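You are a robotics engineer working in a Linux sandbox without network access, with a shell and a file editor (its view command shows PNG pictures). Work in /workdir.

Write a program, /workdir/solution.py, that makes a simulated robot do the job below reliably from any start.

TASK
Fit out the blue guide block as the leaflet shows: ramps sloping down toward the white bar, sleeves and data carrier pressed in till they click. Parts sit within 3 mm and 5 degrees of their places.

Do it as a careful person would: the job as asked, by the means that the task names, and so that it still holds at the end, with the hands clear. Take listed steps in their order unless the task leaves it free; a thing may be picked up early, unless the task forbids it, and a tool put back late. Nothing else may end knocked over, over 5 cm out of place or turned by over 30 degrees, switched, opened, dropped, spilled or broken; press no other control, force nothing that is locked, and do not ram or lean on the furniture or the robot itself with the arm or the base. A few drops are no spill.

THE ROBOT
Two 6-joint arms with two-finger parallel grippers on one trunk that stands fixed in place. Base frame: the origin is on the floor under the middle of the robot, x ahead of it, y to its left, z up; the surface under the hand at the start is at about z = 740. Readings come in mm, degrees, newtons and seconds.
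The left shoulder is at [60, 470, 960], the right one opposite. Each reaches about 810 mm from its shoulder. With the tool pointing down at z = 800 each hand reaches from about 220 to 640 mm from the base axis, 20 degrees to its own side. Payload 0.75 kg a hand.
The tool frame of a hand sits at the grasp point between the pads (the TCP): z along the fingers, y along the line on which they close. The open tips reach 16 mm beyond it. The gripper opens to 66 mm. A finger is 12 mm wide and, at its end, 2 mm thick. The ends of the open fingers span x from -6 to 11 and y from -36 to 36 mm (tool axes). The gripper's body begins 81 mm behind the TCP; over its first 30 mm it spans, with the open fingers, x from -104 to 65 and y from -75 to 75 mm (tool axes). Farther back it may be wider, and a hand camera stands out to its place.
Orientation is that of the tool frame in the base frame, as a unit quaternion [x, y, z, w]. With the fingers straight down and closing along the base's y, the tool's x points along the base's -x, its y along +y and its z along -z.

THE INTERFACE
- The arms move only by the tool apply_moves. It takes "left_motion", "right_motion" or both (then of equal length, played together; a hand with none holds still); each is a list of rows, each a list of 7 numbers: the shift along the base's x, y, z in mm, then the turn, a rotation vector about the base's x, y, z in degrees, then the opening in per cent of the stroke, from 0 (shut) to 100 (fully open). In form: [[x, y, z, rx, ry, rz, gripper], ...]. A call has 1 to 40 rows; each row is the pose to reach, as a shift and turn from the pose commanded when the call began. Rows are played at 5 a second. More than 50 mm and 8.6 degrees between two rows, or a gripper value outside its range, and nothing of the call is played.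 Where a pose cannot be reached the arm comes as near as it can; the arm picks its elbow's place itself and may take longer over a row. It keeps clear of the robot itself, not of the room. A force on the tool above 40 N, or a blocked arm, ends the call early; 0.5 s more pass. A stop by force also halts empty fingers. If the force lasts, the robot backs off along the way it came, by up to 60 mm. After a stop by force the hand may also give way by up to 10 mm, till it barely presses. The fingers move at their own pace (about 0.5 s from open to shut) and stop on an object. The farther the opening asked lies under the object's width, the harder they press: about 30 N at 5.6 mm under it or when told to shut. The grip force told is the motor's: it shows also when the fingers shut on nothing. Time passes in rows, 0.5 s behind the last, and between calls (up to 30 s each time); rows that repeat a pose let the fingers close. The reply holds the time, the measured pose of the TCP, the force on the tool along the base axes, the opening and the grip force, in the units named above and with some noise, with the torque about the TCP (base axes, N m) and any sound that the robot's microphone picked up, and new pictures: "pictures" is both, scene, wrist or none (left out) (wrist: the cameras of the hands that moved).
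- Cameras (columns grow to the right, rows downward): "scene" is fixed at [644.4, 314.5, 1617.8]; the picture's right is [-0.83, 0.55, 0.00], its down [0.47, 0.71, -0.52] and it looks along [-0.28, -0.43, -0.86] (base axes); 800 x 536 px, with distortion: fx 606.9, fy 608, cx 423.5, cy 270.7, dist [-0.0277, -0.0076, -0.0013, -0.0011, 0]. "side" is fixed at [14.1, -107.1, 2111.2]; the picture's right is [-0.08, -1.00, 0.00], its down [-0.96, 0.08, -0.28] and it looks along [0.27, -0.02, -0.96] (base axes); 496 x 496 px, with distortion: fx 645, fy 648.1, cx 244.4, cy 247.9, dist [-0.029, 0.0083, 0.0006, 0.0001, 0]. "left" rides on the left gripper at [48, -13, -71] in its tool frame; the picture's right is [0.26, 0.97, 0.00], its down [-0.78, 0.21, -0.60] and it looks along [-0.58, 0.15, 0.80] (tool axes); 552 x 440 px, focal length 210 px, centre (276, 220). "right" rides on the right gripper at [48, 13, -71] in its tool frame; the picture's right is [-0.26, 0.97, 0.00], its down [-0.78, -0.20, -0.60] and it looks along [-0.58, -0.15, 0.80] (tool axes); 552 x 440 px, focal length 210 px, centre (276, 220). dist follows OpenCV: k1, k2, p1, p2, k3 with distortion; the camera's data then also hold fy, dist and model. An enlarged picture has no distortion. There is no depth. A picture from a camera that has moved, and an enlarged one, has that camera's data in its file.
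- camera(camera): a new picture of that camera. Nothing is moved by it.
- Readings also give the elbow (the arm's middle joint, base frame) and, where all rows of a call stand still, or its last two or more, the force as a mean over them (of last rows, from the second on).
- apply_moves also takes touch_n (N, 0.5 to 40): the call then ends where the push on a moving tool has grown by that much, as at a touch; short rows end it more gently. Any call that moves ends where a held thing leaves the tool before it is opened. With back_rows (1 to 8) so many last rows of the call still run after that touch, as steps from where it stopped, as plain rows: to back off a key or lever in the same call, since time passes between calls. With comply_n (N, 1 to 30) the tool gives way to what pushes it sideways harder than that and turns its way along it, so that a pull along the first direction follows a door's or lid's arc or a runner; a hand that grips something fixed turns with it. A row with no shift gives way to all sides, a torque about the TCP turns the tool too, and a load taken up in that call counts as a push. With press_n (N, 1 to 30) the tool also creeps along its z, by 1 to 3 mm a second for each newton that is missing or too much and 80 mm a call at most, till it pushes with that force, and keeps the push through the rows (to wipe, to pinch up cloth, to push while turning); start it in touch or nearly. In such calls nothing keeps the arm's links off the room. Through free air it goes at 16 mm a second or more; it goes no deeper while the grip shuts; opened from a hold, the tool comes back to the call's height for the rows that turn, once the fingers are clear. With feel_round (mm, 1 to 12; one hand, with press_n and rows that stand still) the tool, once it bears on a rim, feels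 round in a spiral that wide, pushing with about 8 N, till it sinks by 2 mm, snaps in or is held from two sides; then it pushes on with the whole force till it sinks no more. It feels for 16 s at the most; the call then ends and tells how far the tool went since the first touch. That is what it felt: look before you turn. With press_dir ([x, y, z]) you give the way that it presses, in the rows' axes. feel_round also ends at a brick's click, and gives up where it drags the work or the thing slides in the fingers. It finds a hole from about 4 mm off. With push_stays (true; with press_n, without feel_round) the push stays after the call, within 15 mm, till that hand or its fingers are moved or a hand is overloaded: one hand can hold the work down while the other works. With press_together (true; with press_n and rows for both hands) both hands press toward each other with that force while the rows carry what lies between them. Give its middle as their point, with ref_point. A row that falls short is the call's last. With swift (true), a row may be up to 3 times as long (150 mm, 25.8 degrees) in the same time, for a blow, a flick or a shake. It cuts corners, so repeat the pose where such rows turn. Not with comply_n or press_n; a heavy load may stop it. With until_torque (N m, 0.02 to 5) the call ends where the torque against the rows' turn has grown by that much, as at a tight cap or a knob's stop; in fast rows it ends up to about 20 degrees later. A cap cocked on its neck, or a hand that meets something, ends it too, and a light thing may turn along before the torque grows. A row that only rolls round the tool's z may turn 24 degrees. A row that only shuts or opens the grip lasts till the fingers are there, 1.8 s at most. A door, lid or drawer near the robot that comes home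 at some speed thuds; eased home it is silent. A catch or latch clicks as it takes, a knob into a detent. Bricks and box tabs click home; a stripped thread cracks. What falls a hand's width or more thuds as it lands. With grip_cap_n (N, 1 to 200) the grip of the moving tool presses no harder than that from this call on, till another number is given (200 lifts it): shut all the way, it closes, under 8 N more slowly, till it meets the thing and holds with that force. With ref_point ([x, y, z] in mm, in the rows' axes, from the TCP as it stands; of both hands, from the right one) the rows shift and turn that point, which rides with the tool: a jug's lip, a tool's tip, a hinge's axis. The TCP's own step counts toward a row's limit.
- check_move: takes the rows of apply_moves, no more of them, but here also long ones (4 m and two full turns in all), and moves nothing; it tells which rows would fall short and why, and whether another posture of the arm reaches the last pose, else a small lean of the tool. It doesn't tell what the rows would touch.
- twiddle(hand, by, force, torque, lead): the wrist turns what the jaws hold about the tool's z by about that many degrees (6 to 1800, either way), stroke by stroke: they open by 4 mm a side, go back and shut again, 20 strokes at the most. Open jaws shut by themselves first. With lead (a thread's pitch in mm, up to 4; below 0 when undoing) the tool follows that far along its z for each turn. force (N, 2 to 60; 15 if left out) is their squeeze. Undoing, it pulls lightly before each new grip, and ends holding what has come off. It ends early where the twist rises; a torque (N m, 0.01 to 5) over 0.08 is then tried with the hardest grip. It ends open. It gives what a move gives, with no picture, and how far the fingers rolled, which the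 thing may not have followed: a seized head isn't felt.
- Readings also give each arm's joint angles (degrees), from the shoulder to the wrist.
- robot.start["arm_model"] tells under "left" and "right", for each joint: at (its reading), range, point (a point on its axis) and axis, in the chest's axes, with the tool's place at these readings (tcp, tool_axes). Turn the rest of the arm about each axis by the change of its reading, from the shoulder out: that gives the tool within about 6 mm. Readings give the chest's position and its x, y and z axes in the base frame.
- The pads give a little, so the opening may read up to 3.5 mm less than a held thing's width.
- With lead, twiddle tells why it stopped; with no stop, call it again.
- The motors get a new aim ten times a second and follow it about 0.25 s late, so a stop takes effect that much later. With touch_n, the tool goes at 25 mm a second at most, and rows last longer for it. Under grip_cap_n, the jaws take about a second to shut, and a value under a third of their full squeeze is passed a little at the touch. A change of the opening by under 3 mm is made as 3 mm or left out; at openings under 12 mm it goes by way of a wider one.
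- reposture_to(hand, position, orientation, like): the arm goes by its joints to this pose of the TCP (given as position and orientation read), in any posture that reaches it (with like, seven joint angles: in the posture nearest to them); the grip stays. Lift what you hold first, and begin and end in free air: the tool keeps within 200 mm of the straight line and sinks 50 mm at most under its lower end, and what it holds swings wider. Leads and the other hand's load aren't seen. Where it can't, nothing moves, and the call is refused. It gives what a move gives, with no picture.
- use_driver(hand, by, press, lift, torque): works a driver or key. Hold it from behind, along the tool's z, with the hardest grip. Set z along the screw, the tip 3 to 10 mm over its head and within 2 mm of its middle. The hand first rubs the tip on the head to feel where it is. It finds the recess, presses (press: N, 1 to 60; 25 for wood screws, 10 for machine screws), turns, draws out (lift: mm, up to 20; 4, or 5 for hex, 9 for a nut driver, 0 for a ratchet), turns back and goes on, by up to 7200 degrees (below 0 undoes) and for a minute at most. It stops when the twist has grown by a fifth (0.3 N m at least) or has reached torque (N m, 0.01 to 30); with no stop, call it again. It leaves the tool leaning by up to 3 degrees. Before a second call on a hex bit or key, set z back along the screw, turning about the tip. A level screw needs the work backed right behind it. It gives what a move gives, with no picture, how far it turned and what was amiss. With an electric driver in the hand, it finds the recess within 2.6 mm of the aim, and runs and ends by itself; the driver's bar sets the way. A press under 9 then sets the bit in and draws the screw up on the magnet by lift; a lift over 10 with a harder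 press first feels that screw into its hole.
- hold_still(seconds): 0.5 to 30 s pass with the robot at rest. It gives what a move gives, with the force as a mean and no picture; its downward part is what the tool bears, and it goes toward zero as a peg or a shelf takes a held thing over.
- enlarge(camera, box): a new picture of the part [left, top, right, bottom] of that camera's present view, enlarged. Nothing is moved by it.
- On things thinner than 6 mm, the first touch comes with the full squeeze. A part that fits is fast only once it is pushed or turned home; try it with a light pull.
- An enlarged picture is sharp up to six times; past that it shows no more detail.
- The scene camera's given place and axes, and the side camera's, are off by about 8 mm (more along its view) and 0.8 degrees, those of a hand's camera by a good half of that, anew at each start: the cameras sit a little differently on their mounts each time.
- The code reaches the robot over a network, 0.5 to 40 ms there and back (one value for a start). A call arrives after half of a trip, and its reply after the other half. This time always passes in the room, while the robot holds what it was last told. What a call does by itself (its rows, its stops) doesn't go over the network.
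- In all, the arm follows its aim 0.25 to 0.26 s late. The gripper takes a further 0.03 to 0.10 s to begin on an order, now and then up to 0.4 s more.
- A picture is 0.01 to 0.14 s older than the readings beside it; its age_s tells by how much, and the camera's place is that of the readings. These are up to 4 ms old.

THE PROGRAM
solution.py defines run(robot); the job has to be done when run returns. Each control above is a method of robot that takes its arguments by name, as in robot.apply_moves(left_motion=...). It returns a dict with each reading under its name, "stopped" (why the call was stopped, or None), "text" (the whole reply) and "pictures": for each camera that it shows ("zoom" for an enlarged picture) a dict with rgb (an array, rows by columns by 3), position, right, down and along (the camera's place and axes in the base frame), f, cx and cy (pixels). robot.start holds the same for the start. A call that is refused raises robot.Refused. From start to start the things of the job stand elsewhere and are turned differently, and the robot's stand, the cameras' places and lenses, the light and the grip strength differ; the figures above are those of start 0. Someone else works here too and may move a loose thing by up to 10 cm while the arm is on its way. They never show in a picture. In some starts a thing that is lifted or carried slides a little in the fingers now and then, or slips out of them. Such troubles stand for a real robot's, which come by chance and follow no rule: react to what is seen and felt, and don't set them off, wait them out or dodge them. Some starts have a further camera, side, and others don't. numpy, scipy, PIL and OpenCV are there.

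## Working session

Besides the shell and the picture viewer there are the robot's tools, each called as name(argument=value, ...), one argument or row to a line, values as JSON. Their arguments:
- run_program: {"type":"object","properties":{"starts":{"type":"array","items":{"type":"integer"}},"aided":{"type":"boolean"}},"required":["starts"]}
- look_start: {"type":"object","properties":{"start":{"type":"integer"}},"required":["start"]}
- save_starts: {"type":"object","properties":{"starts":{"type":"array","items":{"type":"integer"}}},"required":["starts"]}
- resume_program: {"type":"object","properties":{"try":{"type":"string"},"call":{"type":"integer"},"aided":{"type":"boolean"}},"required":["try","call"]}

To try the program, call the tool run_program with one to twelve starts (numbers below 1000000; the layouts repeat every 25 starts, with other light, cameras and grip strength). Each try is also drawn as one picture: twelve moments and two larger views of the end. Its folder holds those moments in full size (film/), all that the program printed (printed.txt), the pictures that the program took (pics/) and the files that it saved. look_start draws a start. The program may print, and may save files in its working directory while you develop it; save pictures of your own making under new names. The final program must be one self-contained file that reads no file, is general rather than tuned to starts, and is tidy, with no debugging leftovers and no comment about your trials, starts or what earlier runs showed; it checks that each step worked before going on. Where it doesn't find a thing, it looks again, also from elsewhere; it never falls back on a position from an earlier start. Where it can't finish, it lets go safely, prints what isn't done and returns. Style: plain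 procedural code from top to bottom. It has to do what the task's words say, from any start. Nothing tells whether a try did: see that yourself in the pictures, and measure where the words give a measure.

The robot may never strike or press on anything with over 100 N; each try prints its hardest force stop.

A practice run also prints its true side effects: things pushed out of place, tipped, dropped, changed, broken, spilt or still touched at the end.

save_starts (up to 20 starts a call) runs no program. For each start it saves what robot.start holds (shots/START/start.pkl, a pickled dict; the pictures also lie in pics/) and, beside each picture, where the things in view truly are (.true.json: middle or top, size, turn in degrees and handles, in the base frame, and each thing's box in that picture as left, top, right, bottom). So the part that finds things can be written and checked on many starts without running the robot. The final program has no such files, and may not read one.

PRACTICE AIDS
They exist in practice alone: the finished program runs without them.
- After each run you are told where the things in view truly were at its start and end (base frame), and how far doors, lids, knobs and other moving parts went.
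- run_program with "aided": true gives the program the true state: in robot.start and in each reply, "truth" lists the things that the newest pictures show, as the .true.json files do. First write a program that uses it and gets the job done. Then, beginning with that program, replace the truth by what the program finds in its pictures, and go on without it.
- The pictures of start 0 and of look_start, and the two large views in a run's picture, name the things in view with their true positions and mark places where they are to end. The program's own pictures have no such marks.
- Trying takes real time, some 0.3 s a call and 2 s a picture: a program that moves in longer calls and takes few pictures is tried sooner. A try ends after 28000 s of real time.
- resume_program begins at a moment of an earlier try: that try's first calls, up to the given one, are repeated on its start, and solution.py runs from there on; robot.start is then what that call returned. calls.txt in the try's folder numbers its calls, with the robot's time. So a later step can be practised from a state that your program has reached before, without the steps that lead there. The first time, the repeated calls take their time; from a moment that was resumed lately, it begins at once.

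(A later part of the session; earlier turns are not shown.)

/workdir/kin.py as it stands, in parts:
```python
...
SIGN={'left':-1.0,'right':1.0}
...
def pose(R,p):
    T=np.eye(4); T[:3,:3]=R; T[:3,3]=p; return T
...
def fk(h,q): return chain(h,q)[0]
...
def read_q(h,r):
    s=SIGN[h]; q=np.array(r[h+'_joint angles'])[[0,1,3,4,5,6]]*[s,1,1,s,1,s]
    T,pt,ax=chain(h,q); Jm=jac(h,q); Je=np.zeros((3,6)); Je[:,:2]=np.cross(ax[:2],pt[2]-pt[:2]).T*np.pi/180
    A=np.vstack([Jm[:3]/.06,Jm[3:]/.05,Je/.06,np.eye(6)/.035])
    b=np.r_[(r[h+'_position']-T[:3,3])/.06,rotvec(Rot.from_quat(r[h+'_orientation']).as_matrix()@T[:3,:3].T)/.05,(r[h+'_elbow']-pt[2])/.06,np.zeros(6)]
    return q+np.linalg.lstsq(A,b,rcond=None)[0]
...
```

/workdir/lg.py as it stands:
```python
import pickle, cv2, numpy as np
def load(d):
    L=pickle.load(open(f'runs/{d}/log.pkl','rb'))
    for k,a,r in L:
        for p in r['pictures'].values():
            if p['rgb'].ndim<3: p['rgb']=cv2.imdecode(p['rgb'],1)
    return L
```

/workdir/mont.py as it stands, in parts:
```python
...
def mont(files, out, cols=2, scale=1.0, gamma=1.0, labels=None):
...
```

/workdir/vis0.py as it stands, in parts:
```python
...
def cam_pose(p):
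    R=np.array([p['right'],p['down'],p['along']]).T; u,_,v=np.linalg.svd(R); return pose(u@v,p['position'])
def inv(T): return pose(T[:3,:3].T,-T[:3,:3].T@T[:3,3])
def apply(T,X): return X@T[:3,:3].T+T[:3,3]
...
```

View /workdir/my/a.png

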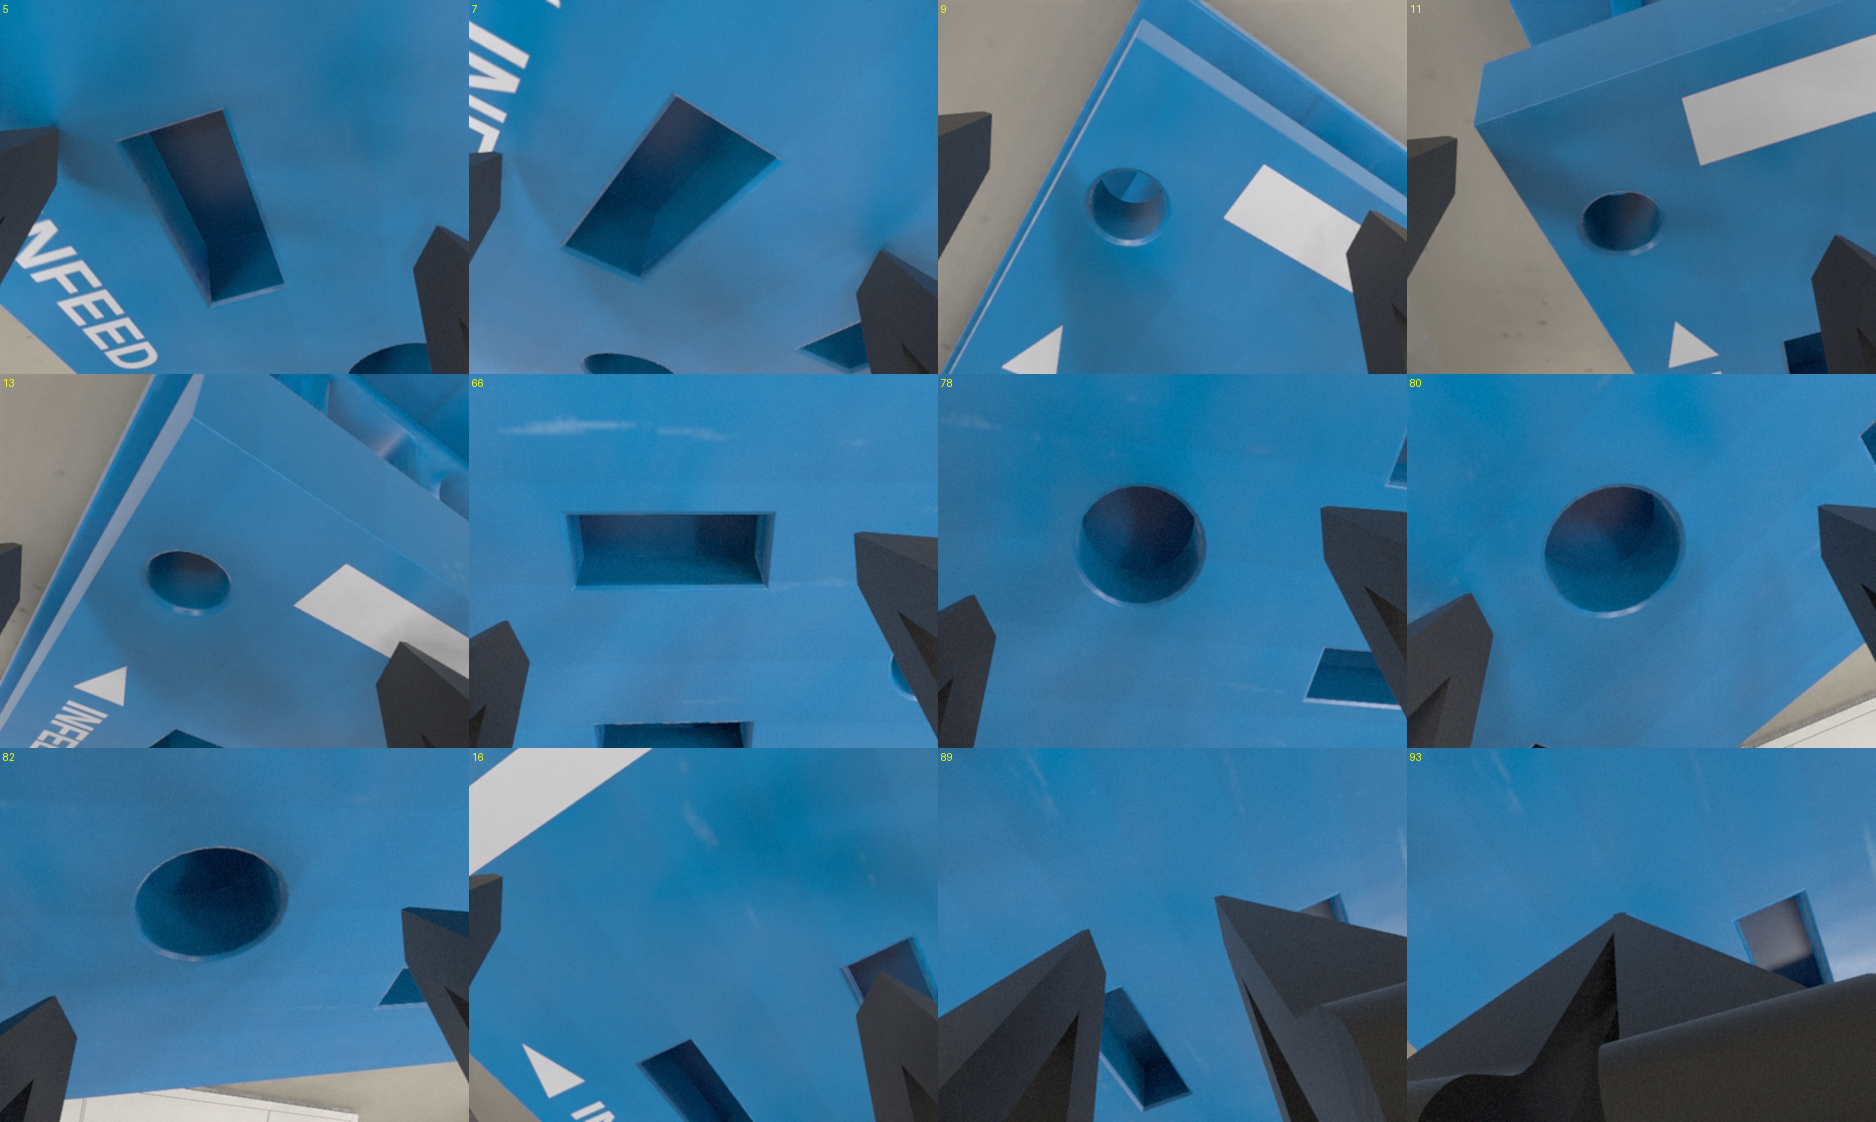

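View /workdir/my/b.png

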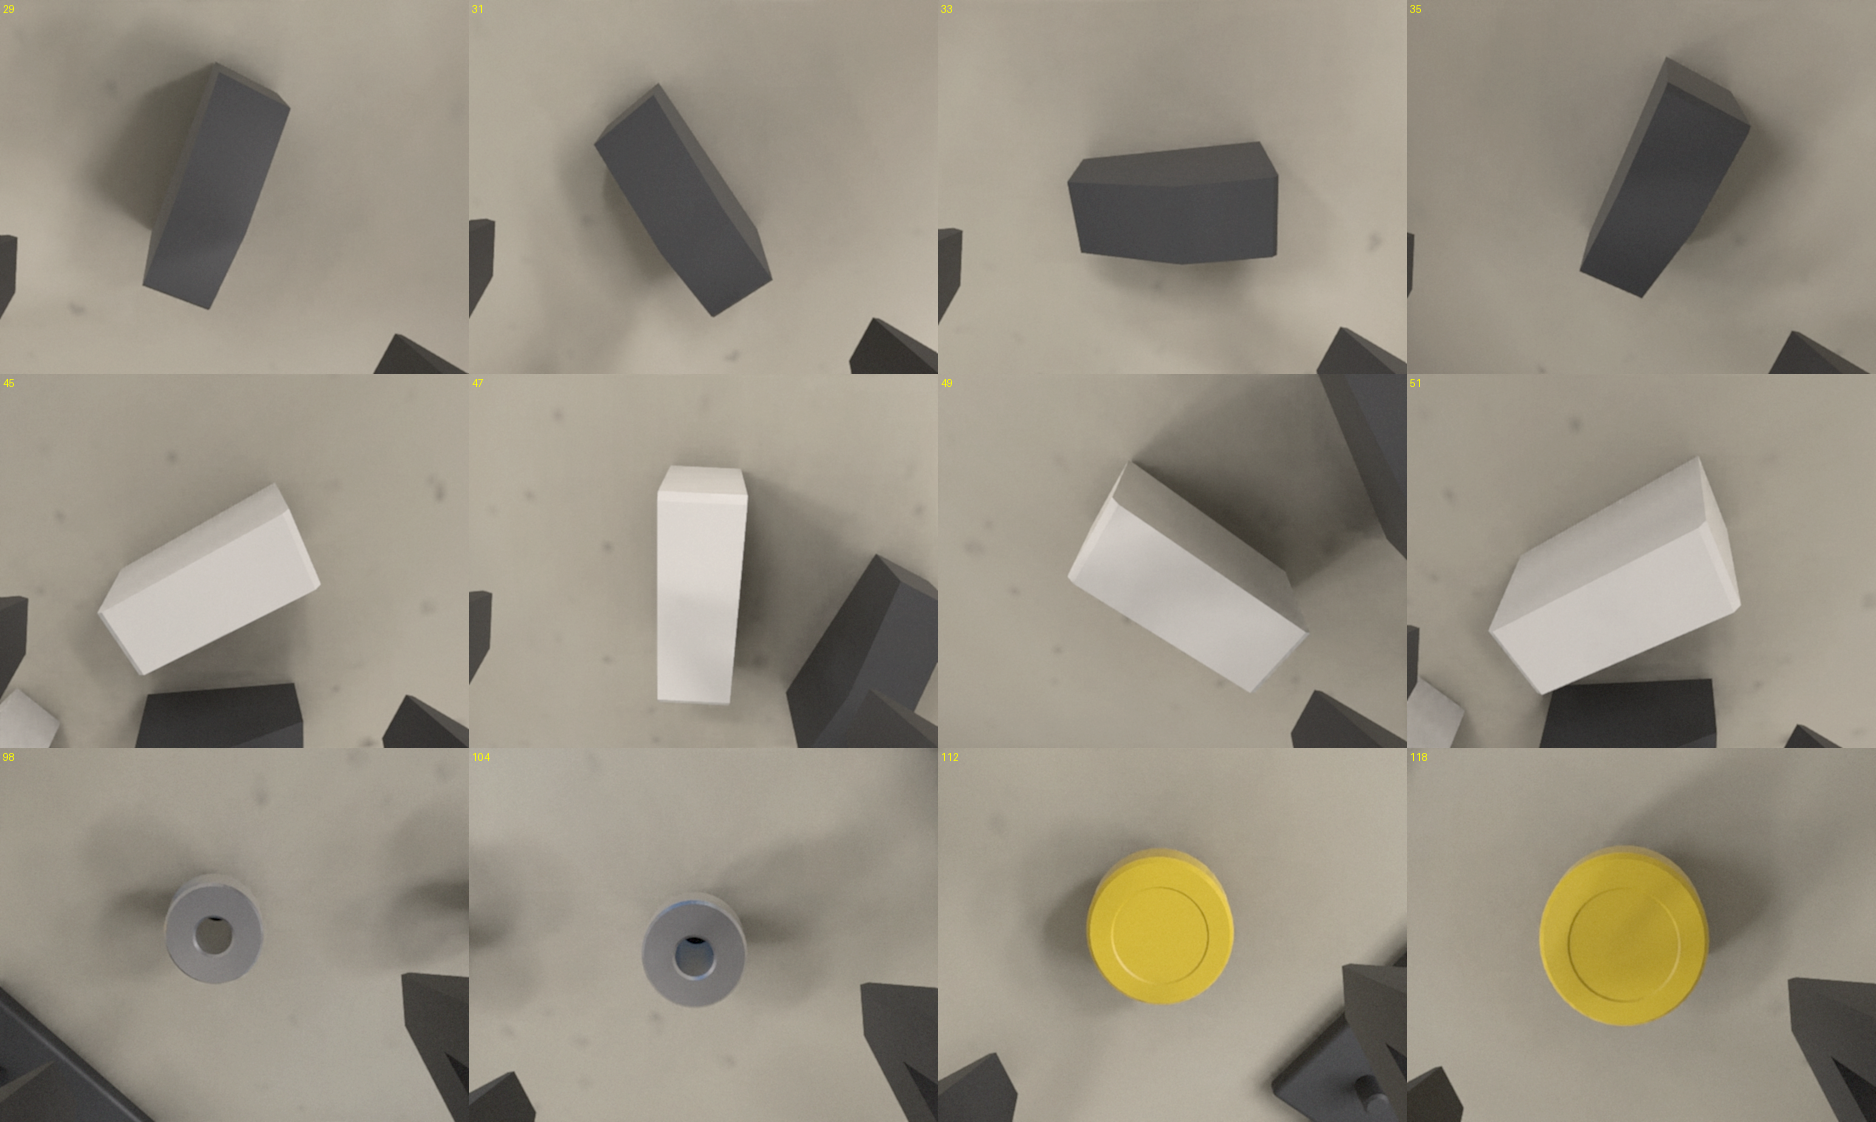

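View /workdir/my/c.png

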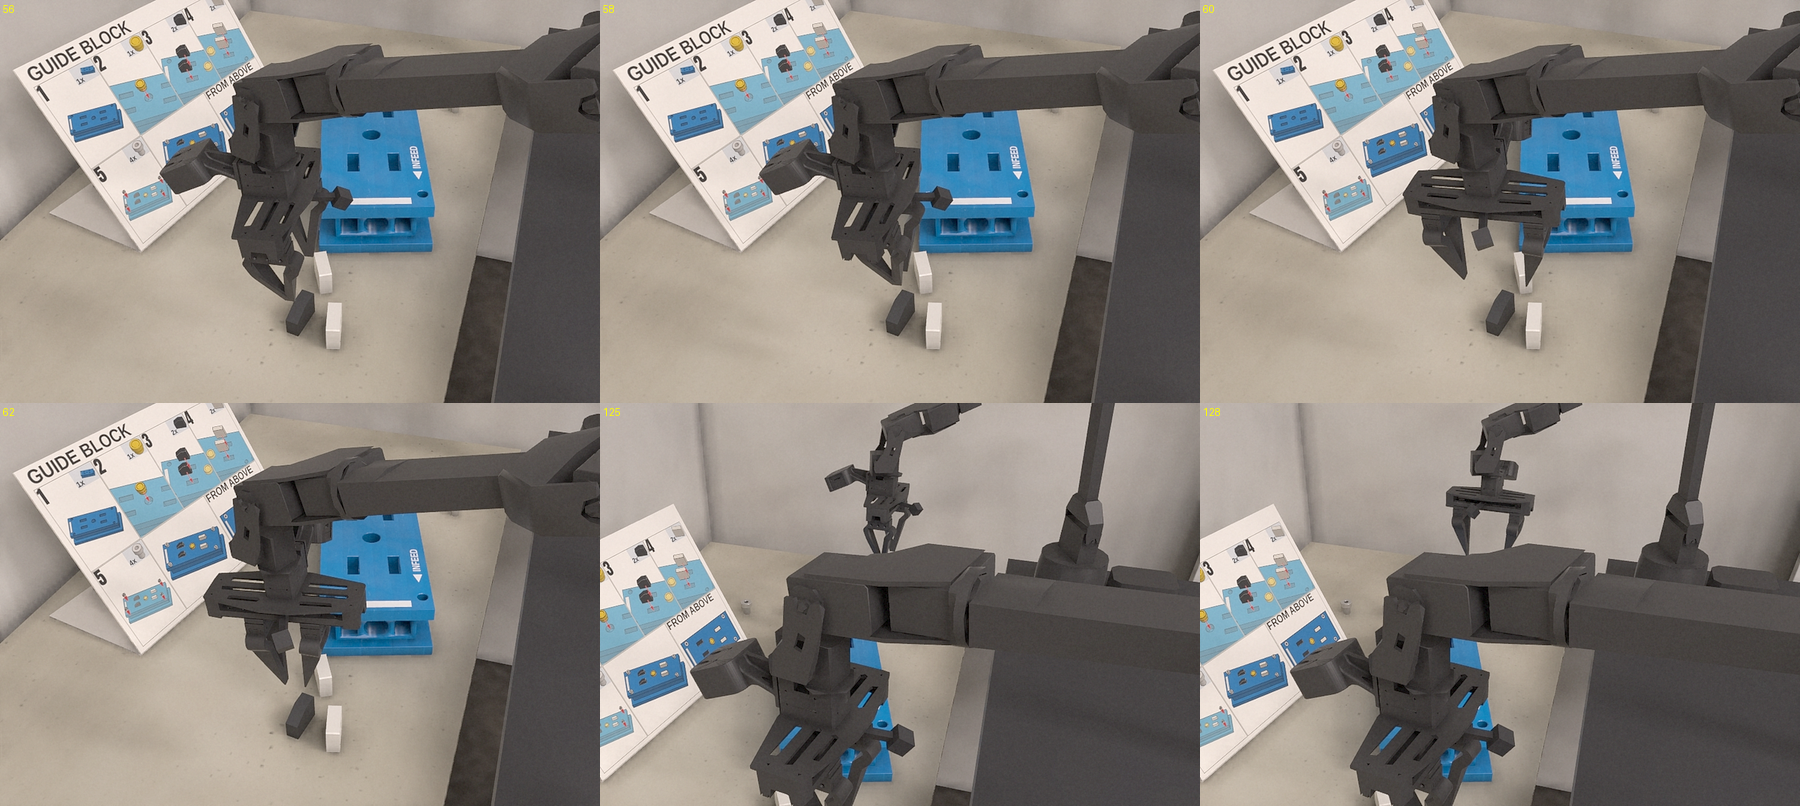

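```bash
cd /workdir; cat > t7.py <<'E'
from vis0 import *; from lg import load; from mont import mont
L=load('006_start5')
ims=[];lab=[]
for i in (84,88,15,19):
    r=L[i][2]; h=L[i][1]['h']; p=r['pictures'][h]; im=cv2.resize((255*np.clip(p['rgb']/160.,0,1)**.6).astype(np.uint8),None,fx=1.7,fy=1.7,interpolation=cv2.INTER_CUBIC)
    for x in range(0,552,50):
        for y in range(100,440,50): cv2.drawMarker(im,(int(x*1.7),int(y*1.7)),(255,255,0),cv2.MARKER_CROSS,5)
    ims.append(im[170:]); lab.append(f"{i} {h} {r[h+'_gripper_width']}")
mont(ims,'my/a.png',2,1,1,lab)
for i in (16,18,20,22,24,85,87,89,91,93):
    p=L[i][2]['pictures']['zoom']; h=L[i-1][1]['h']; im=p['rgb'].astype(float)
    m=((im[...,2]<100)&((im[...,2]-im[...,0])<25)).astype(np.uint8); m=cv2.medianBlur(m,5)
    cs=[c for c in cv2.findContours(m,0,1)[0] if cv2.contourArea(c)>1500]
    print(i,h,L[i-1][2][h+'_gripper_width'],p['f'],p['cx'],p['cy'],[cv2.approxPolyDP(c,1.6,True)[:,0].tolist() for c in cs] if i in(16,20,85,89) else '')
E
time python3 t7.py
```

```text
16 left 66.0 628.0 276.0 329.3 [[[0, 363], [0, 439], [80, 439]], [[483, 263], [471, 282], [466, 286], [466, 296], [457, 313], [480, 439], [551, 439], [551, 301], [494, 266]], [[31, 149], [0, 151], [0, 274], [35, 211], [37, 153]]]
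18 left 40.0 628.0 276.0 329.3 
20 left 23.9 628.0 276.0 329.3 [[[354, 234], [334, 283], [343, 439], [551, 439], [551, 362], [491, 319], [486, 313], [488, 308], [485, 302], [478, 299], [478, 293], [473, 297], [467, 289], [463, 288], [467, 301], [463, 303], [364, 236]], [[187, 189], [181, 188], [0, 233], [0, 439], [108, 439], [114, 413], [127, 393], [128, 379], [138, 356], [140, 335], [152, 297], [150, 297], [136, 316], [132, 315], [132, 309], [129, 306], [135, 300], [136, 290], [130, 286], [132, 282], [135, 282], [133, 280], [134, 272], [140, 265], [146, 264], [143, 259], [144, 255], [188, 196], [189, 191]]]
22 left 16.9 628.0 276.0 329.3 
24 left 0.0 628.0 276.0 329.3 
85 right 66.0 628.0 276.0 329.3 [[[54, 245], [0, 272], [0, 439], [52, 439], [59, 412], [58, 398], [80, 295], [73, 277]], [[453, 181], [449, 181], [429, 192], [430, 199], [424, 201], [425, 205], [430, 205], [431, 208], [424, 211], [421, 216], [422, 219], [418, 223], [419, 227], [413, 232], [414, 253], [417, 262], [421, 265], [446, 259], [472, 248], [477, 243], [458, 186]], [[468, 142], [466, 144], [469, 199], [551, 358], [551, 147]]]
87 right 40.0 628.0 276.0 329.3 
89 right 23.9 628.0 276.0 329.3 [[[175, 216], [164, 220], [0, 319], [0, 439], [181, 439], [186, 368], [194, 300], [195, 264], [178, 219]], [[331, 176], [329, 178], [331, 184], [359, 228], [363, 238], [361, 244], [364, 247], [363, 254], [366, 258], [364, 262], [359, 262], [358, 267], [355, 268], [361, 296], [409, 439], [551, 439], [551, 224], [471, 205], [467, 202], [458, 181], [439, 188], [430, 194], [420, 195], [339, 176]]]
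91 right 16.1 628.0 276.0 329.3 
93 right 0.0 628.0 276.0 329.3 
real	0m2.185s
user	0m2.215s
sys	0m0.124s
```

View /workdir/my/a.png

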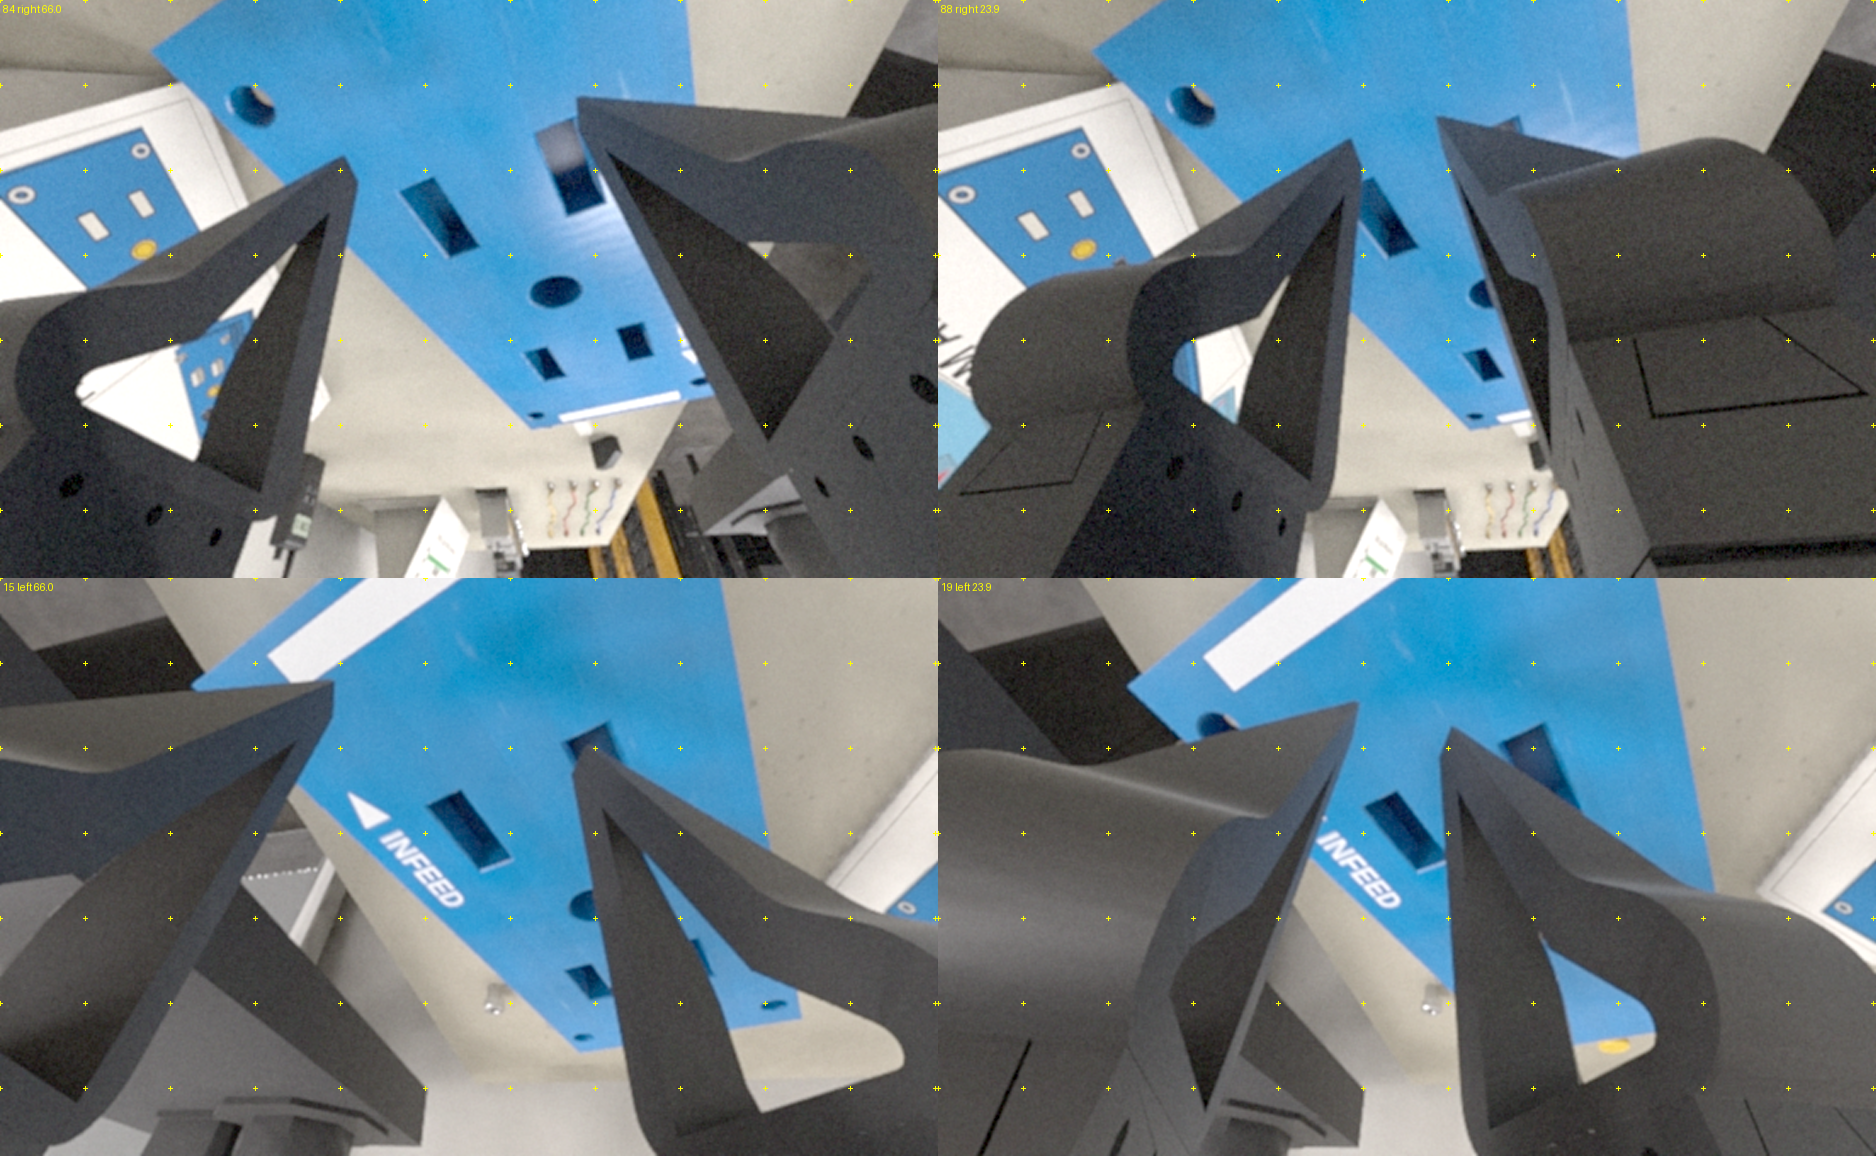

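```bash
cd /workdir; cat > t8.py <<'E'
from vis0 import *; from scipy.optimize import least_squares
def mount(h):
    s=SIGN[h]; c=np.array([48,13*s,-71.]); z=-c/np.linalg.norm(c); z=np.array([-.5751,-.1534*s,.8036]); x=np.cross(z,[0,0,-1.]); x/=np.linalg.norm(x); x*=np.sign(x[1]); return pose(np.c_[x,np.cross(z,x),z],c)
from lg import load
L=load('006_start5')
for h in SIGN: print(h,(inv(fk(h,read_q(h,L[0][2])))@cam_pose(L[0][2]['pictures'][h])).round(4)[:3].tolist())
print(mount('right').round(4).tolist())
def ray(u,v): return np.array([((u+.5)/1.7-276)/209.8,((v+170.5)/1.7-220)/209.8,1])
# (hand, width, side, u, v)
O={'apex':[('right',66,-1,345,157),('right',23.9,-1,413,139),('right',66,1,578,97),('right',23.9,1,499,117),('left',66,-1,334,104),('left',23.9,-1,419,126),('left',23.9,1,514,149)],
 'corner':[('right',66,-1,358,183),('right',23.9,-1,424,166),('right',66,1,579,130),('left',66,-1,333,137),('left',66,1,573,197),('left',23.9,1,503,182)],
 'end':[('right',66,-1,277,505),('right',23.9,-1,394,497),('left',66,1,637,530),('left',23.9,1,525,530)],
 'hapex':[('right',66,-1,328,213),('right',23.9,-1,405,196),('right',66,1,607,149),('left',66,-1,295,163),('left',66,1,602,228),('left',23.9,1,521,214)],
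 'bend':[('right',66,-1,188,277),('right',23.9,-1,309,249),('right',66,1,728,162),('left',66,-1,108,195),('left',66,1,772,322),('left',23.9,1,638,298)],
 'bulge':[('right',66,-1,16,375),('right',23.9,-1,190,340),('left',23.9,1,781,435)],
 'bulge_o':[('right',23.9,-1,35,375),('right',23.9,1,897,270)],
 'hcorner':[('right',66,-1,262,492),('right',23.9,-1,373,480),('right',66,1,768,441),('left',66,-1,78,523),('left',66,1,680,558),('left',23.9,1,553,550)]}
LN=[('right',66,-1,120,265),('right',23.9,-1,222,260),('right',66,1,870,117),('right',23.9,1,685,158),('left',66,-1,0,130),('left',23.9,-1,120,184),('left',66,1,880,333),('left',23.9,1,775,312)]
K=list(O)
def dpose(x): return pose(Rot.from_rotvec(x[3:6],degrees=True).as_matrix(),x[:3])
def res(x):
    Ms={'left':mount('left')@dpose(x[:6]),'right':mount('right')@dpose(x[6:12])}; V=x[12:].reshape(-1,3); out=[]
    for k,v in zip(K,V):
        for h,w,s,a,b in O[k]:
            c=apply(inv(Ms[h]),np.array([v[0],s*(v[1]+w/2),v[2]])); out+=list((c/c[2]-ray(a,b))[:2]*210*(.2 if k in('end','bulge','bulge_o') else 1))
    for h,w,s,a,b in LN:
        c=[apply(inv(Ms[h]),np.array([v[0],s*(v[1]+w/2),v[2]])) for v in(V[-2],V[-1])]; n=np.cross(*c); out.append(n@ray(a,b)/np.linalg.norm(n[:2])*210)
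    return np.r_[out,x[:12]/np.tile([4,4,4,.4,.4,.4],2),(V[0,2]-16)*10,(V[1,2]-16)*10,(V[0,0]+V[1,0])*10,(V[-2]-V[0]-[0,1.5,0])*10,V[-1,2]+30]
x0=np.r_[np.zeros(12),6,0,16,-6,0,16,-15,0,-50,0,0,0,10,0,-20,20,0,-50,20,20,-50,-10,0,-50,6,1.5,16,15,15,-30]
s=least_squares(res,x0); print(s.fun.round(1)); print(s.x[:12]); print(dict(zip(K+['o0','o1'],s.x[12:].reshape(-1,3))))
E
time python3 t8.py
```

```text
left [[0.2571, -0.775, -0.5773, 46.3222], [0.9664, 0.2054, 0.1546, -13.8022], [-0.0013, -0.5977, 0.8017, -70.4438]]
right [[-0.257, -0.7744, -0.5781, 47.4303], [0.9664, -0.2068, -0.1525, 12.4026], [-0.0015, -0.5979, 0.8016, -71.1422]]
[[-0.2577, -0.7765, -0.5751, 48.0], [0.9662, -0.2071, -0.1534, 13.0], [-0.0, -0.5952, 0.8036, -71.0], [0.0, 0.0, 0.0, 1.0]]
[-0.2 -0.6 -0.1  0.2 -0.5  1.4  0.1  0.8 -0.5 -0.1  0.6 -0.4  0.4 -0.1  0.4 -0.3 -0.1  0.9  0.3  1.  -0.8  1.2  0.1 -1.2 -0.  -1.9  2.4 -1.6 -0.6 -1.7  0.2  1.9  1.4  1.1  1.3 -0.6  0.1 -0.3  0.3
  1.2  0.3 -0.2  1.2  1.1  0.6 -1.2 -1.5 -0.3 -1.7  1.7  1.   1.9  1.   0.   0.6 -0.8 -2.  -2.1  0.7 -0.7  0.3 -0.1  0.8  0.6  0.4  2.2 -0.2 -1.6  0.6 -0.9  0.3 -0.3 -0.3 -0.4 -0.7  0.2 -0.5  0.2
  0.4  0.6  3.9 -4.6 -0.3  3.2 -1.4  2.2  0.8 -2.6  0.3  0.3  1.5 -0.4  0.8 -0.4  0.4  1.3 -0.6  0.2  1.3 -0.5  0.  -0.   0.  -0.2 -0.1 -0.1  0. ]
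[ 1.03  1.01  6.09 -0.17  0.32 -0.15  1.52  5.34 -2.49  0.1   0.52 -0.19]
{'apex': array([ 4.77,  0.52, 16.  ]), 'corner': array([-4.77,  0.49, 16.  ]), 'end': array([-38.02,  12.48, -51.13]), 'hapex': array([-2.06,  2.8 , -1.43]), 'bend': array([ 14.73,   6.91, -37.58]), 'bulge': array([ 21.41,   7.87, -56.04]), 'bulge_o': array([ 19.23,  27.22, -57.81]), 'hcorner': array([-21.99,   8.05, -55.33]), 'o0': array([ 4.75,  2.01, 16.  ]), 'o1': array([ 13.79,  24.35, -30.  ])}
real	0m1.841s
user	0m2.083s
sys	0m0.244s
```

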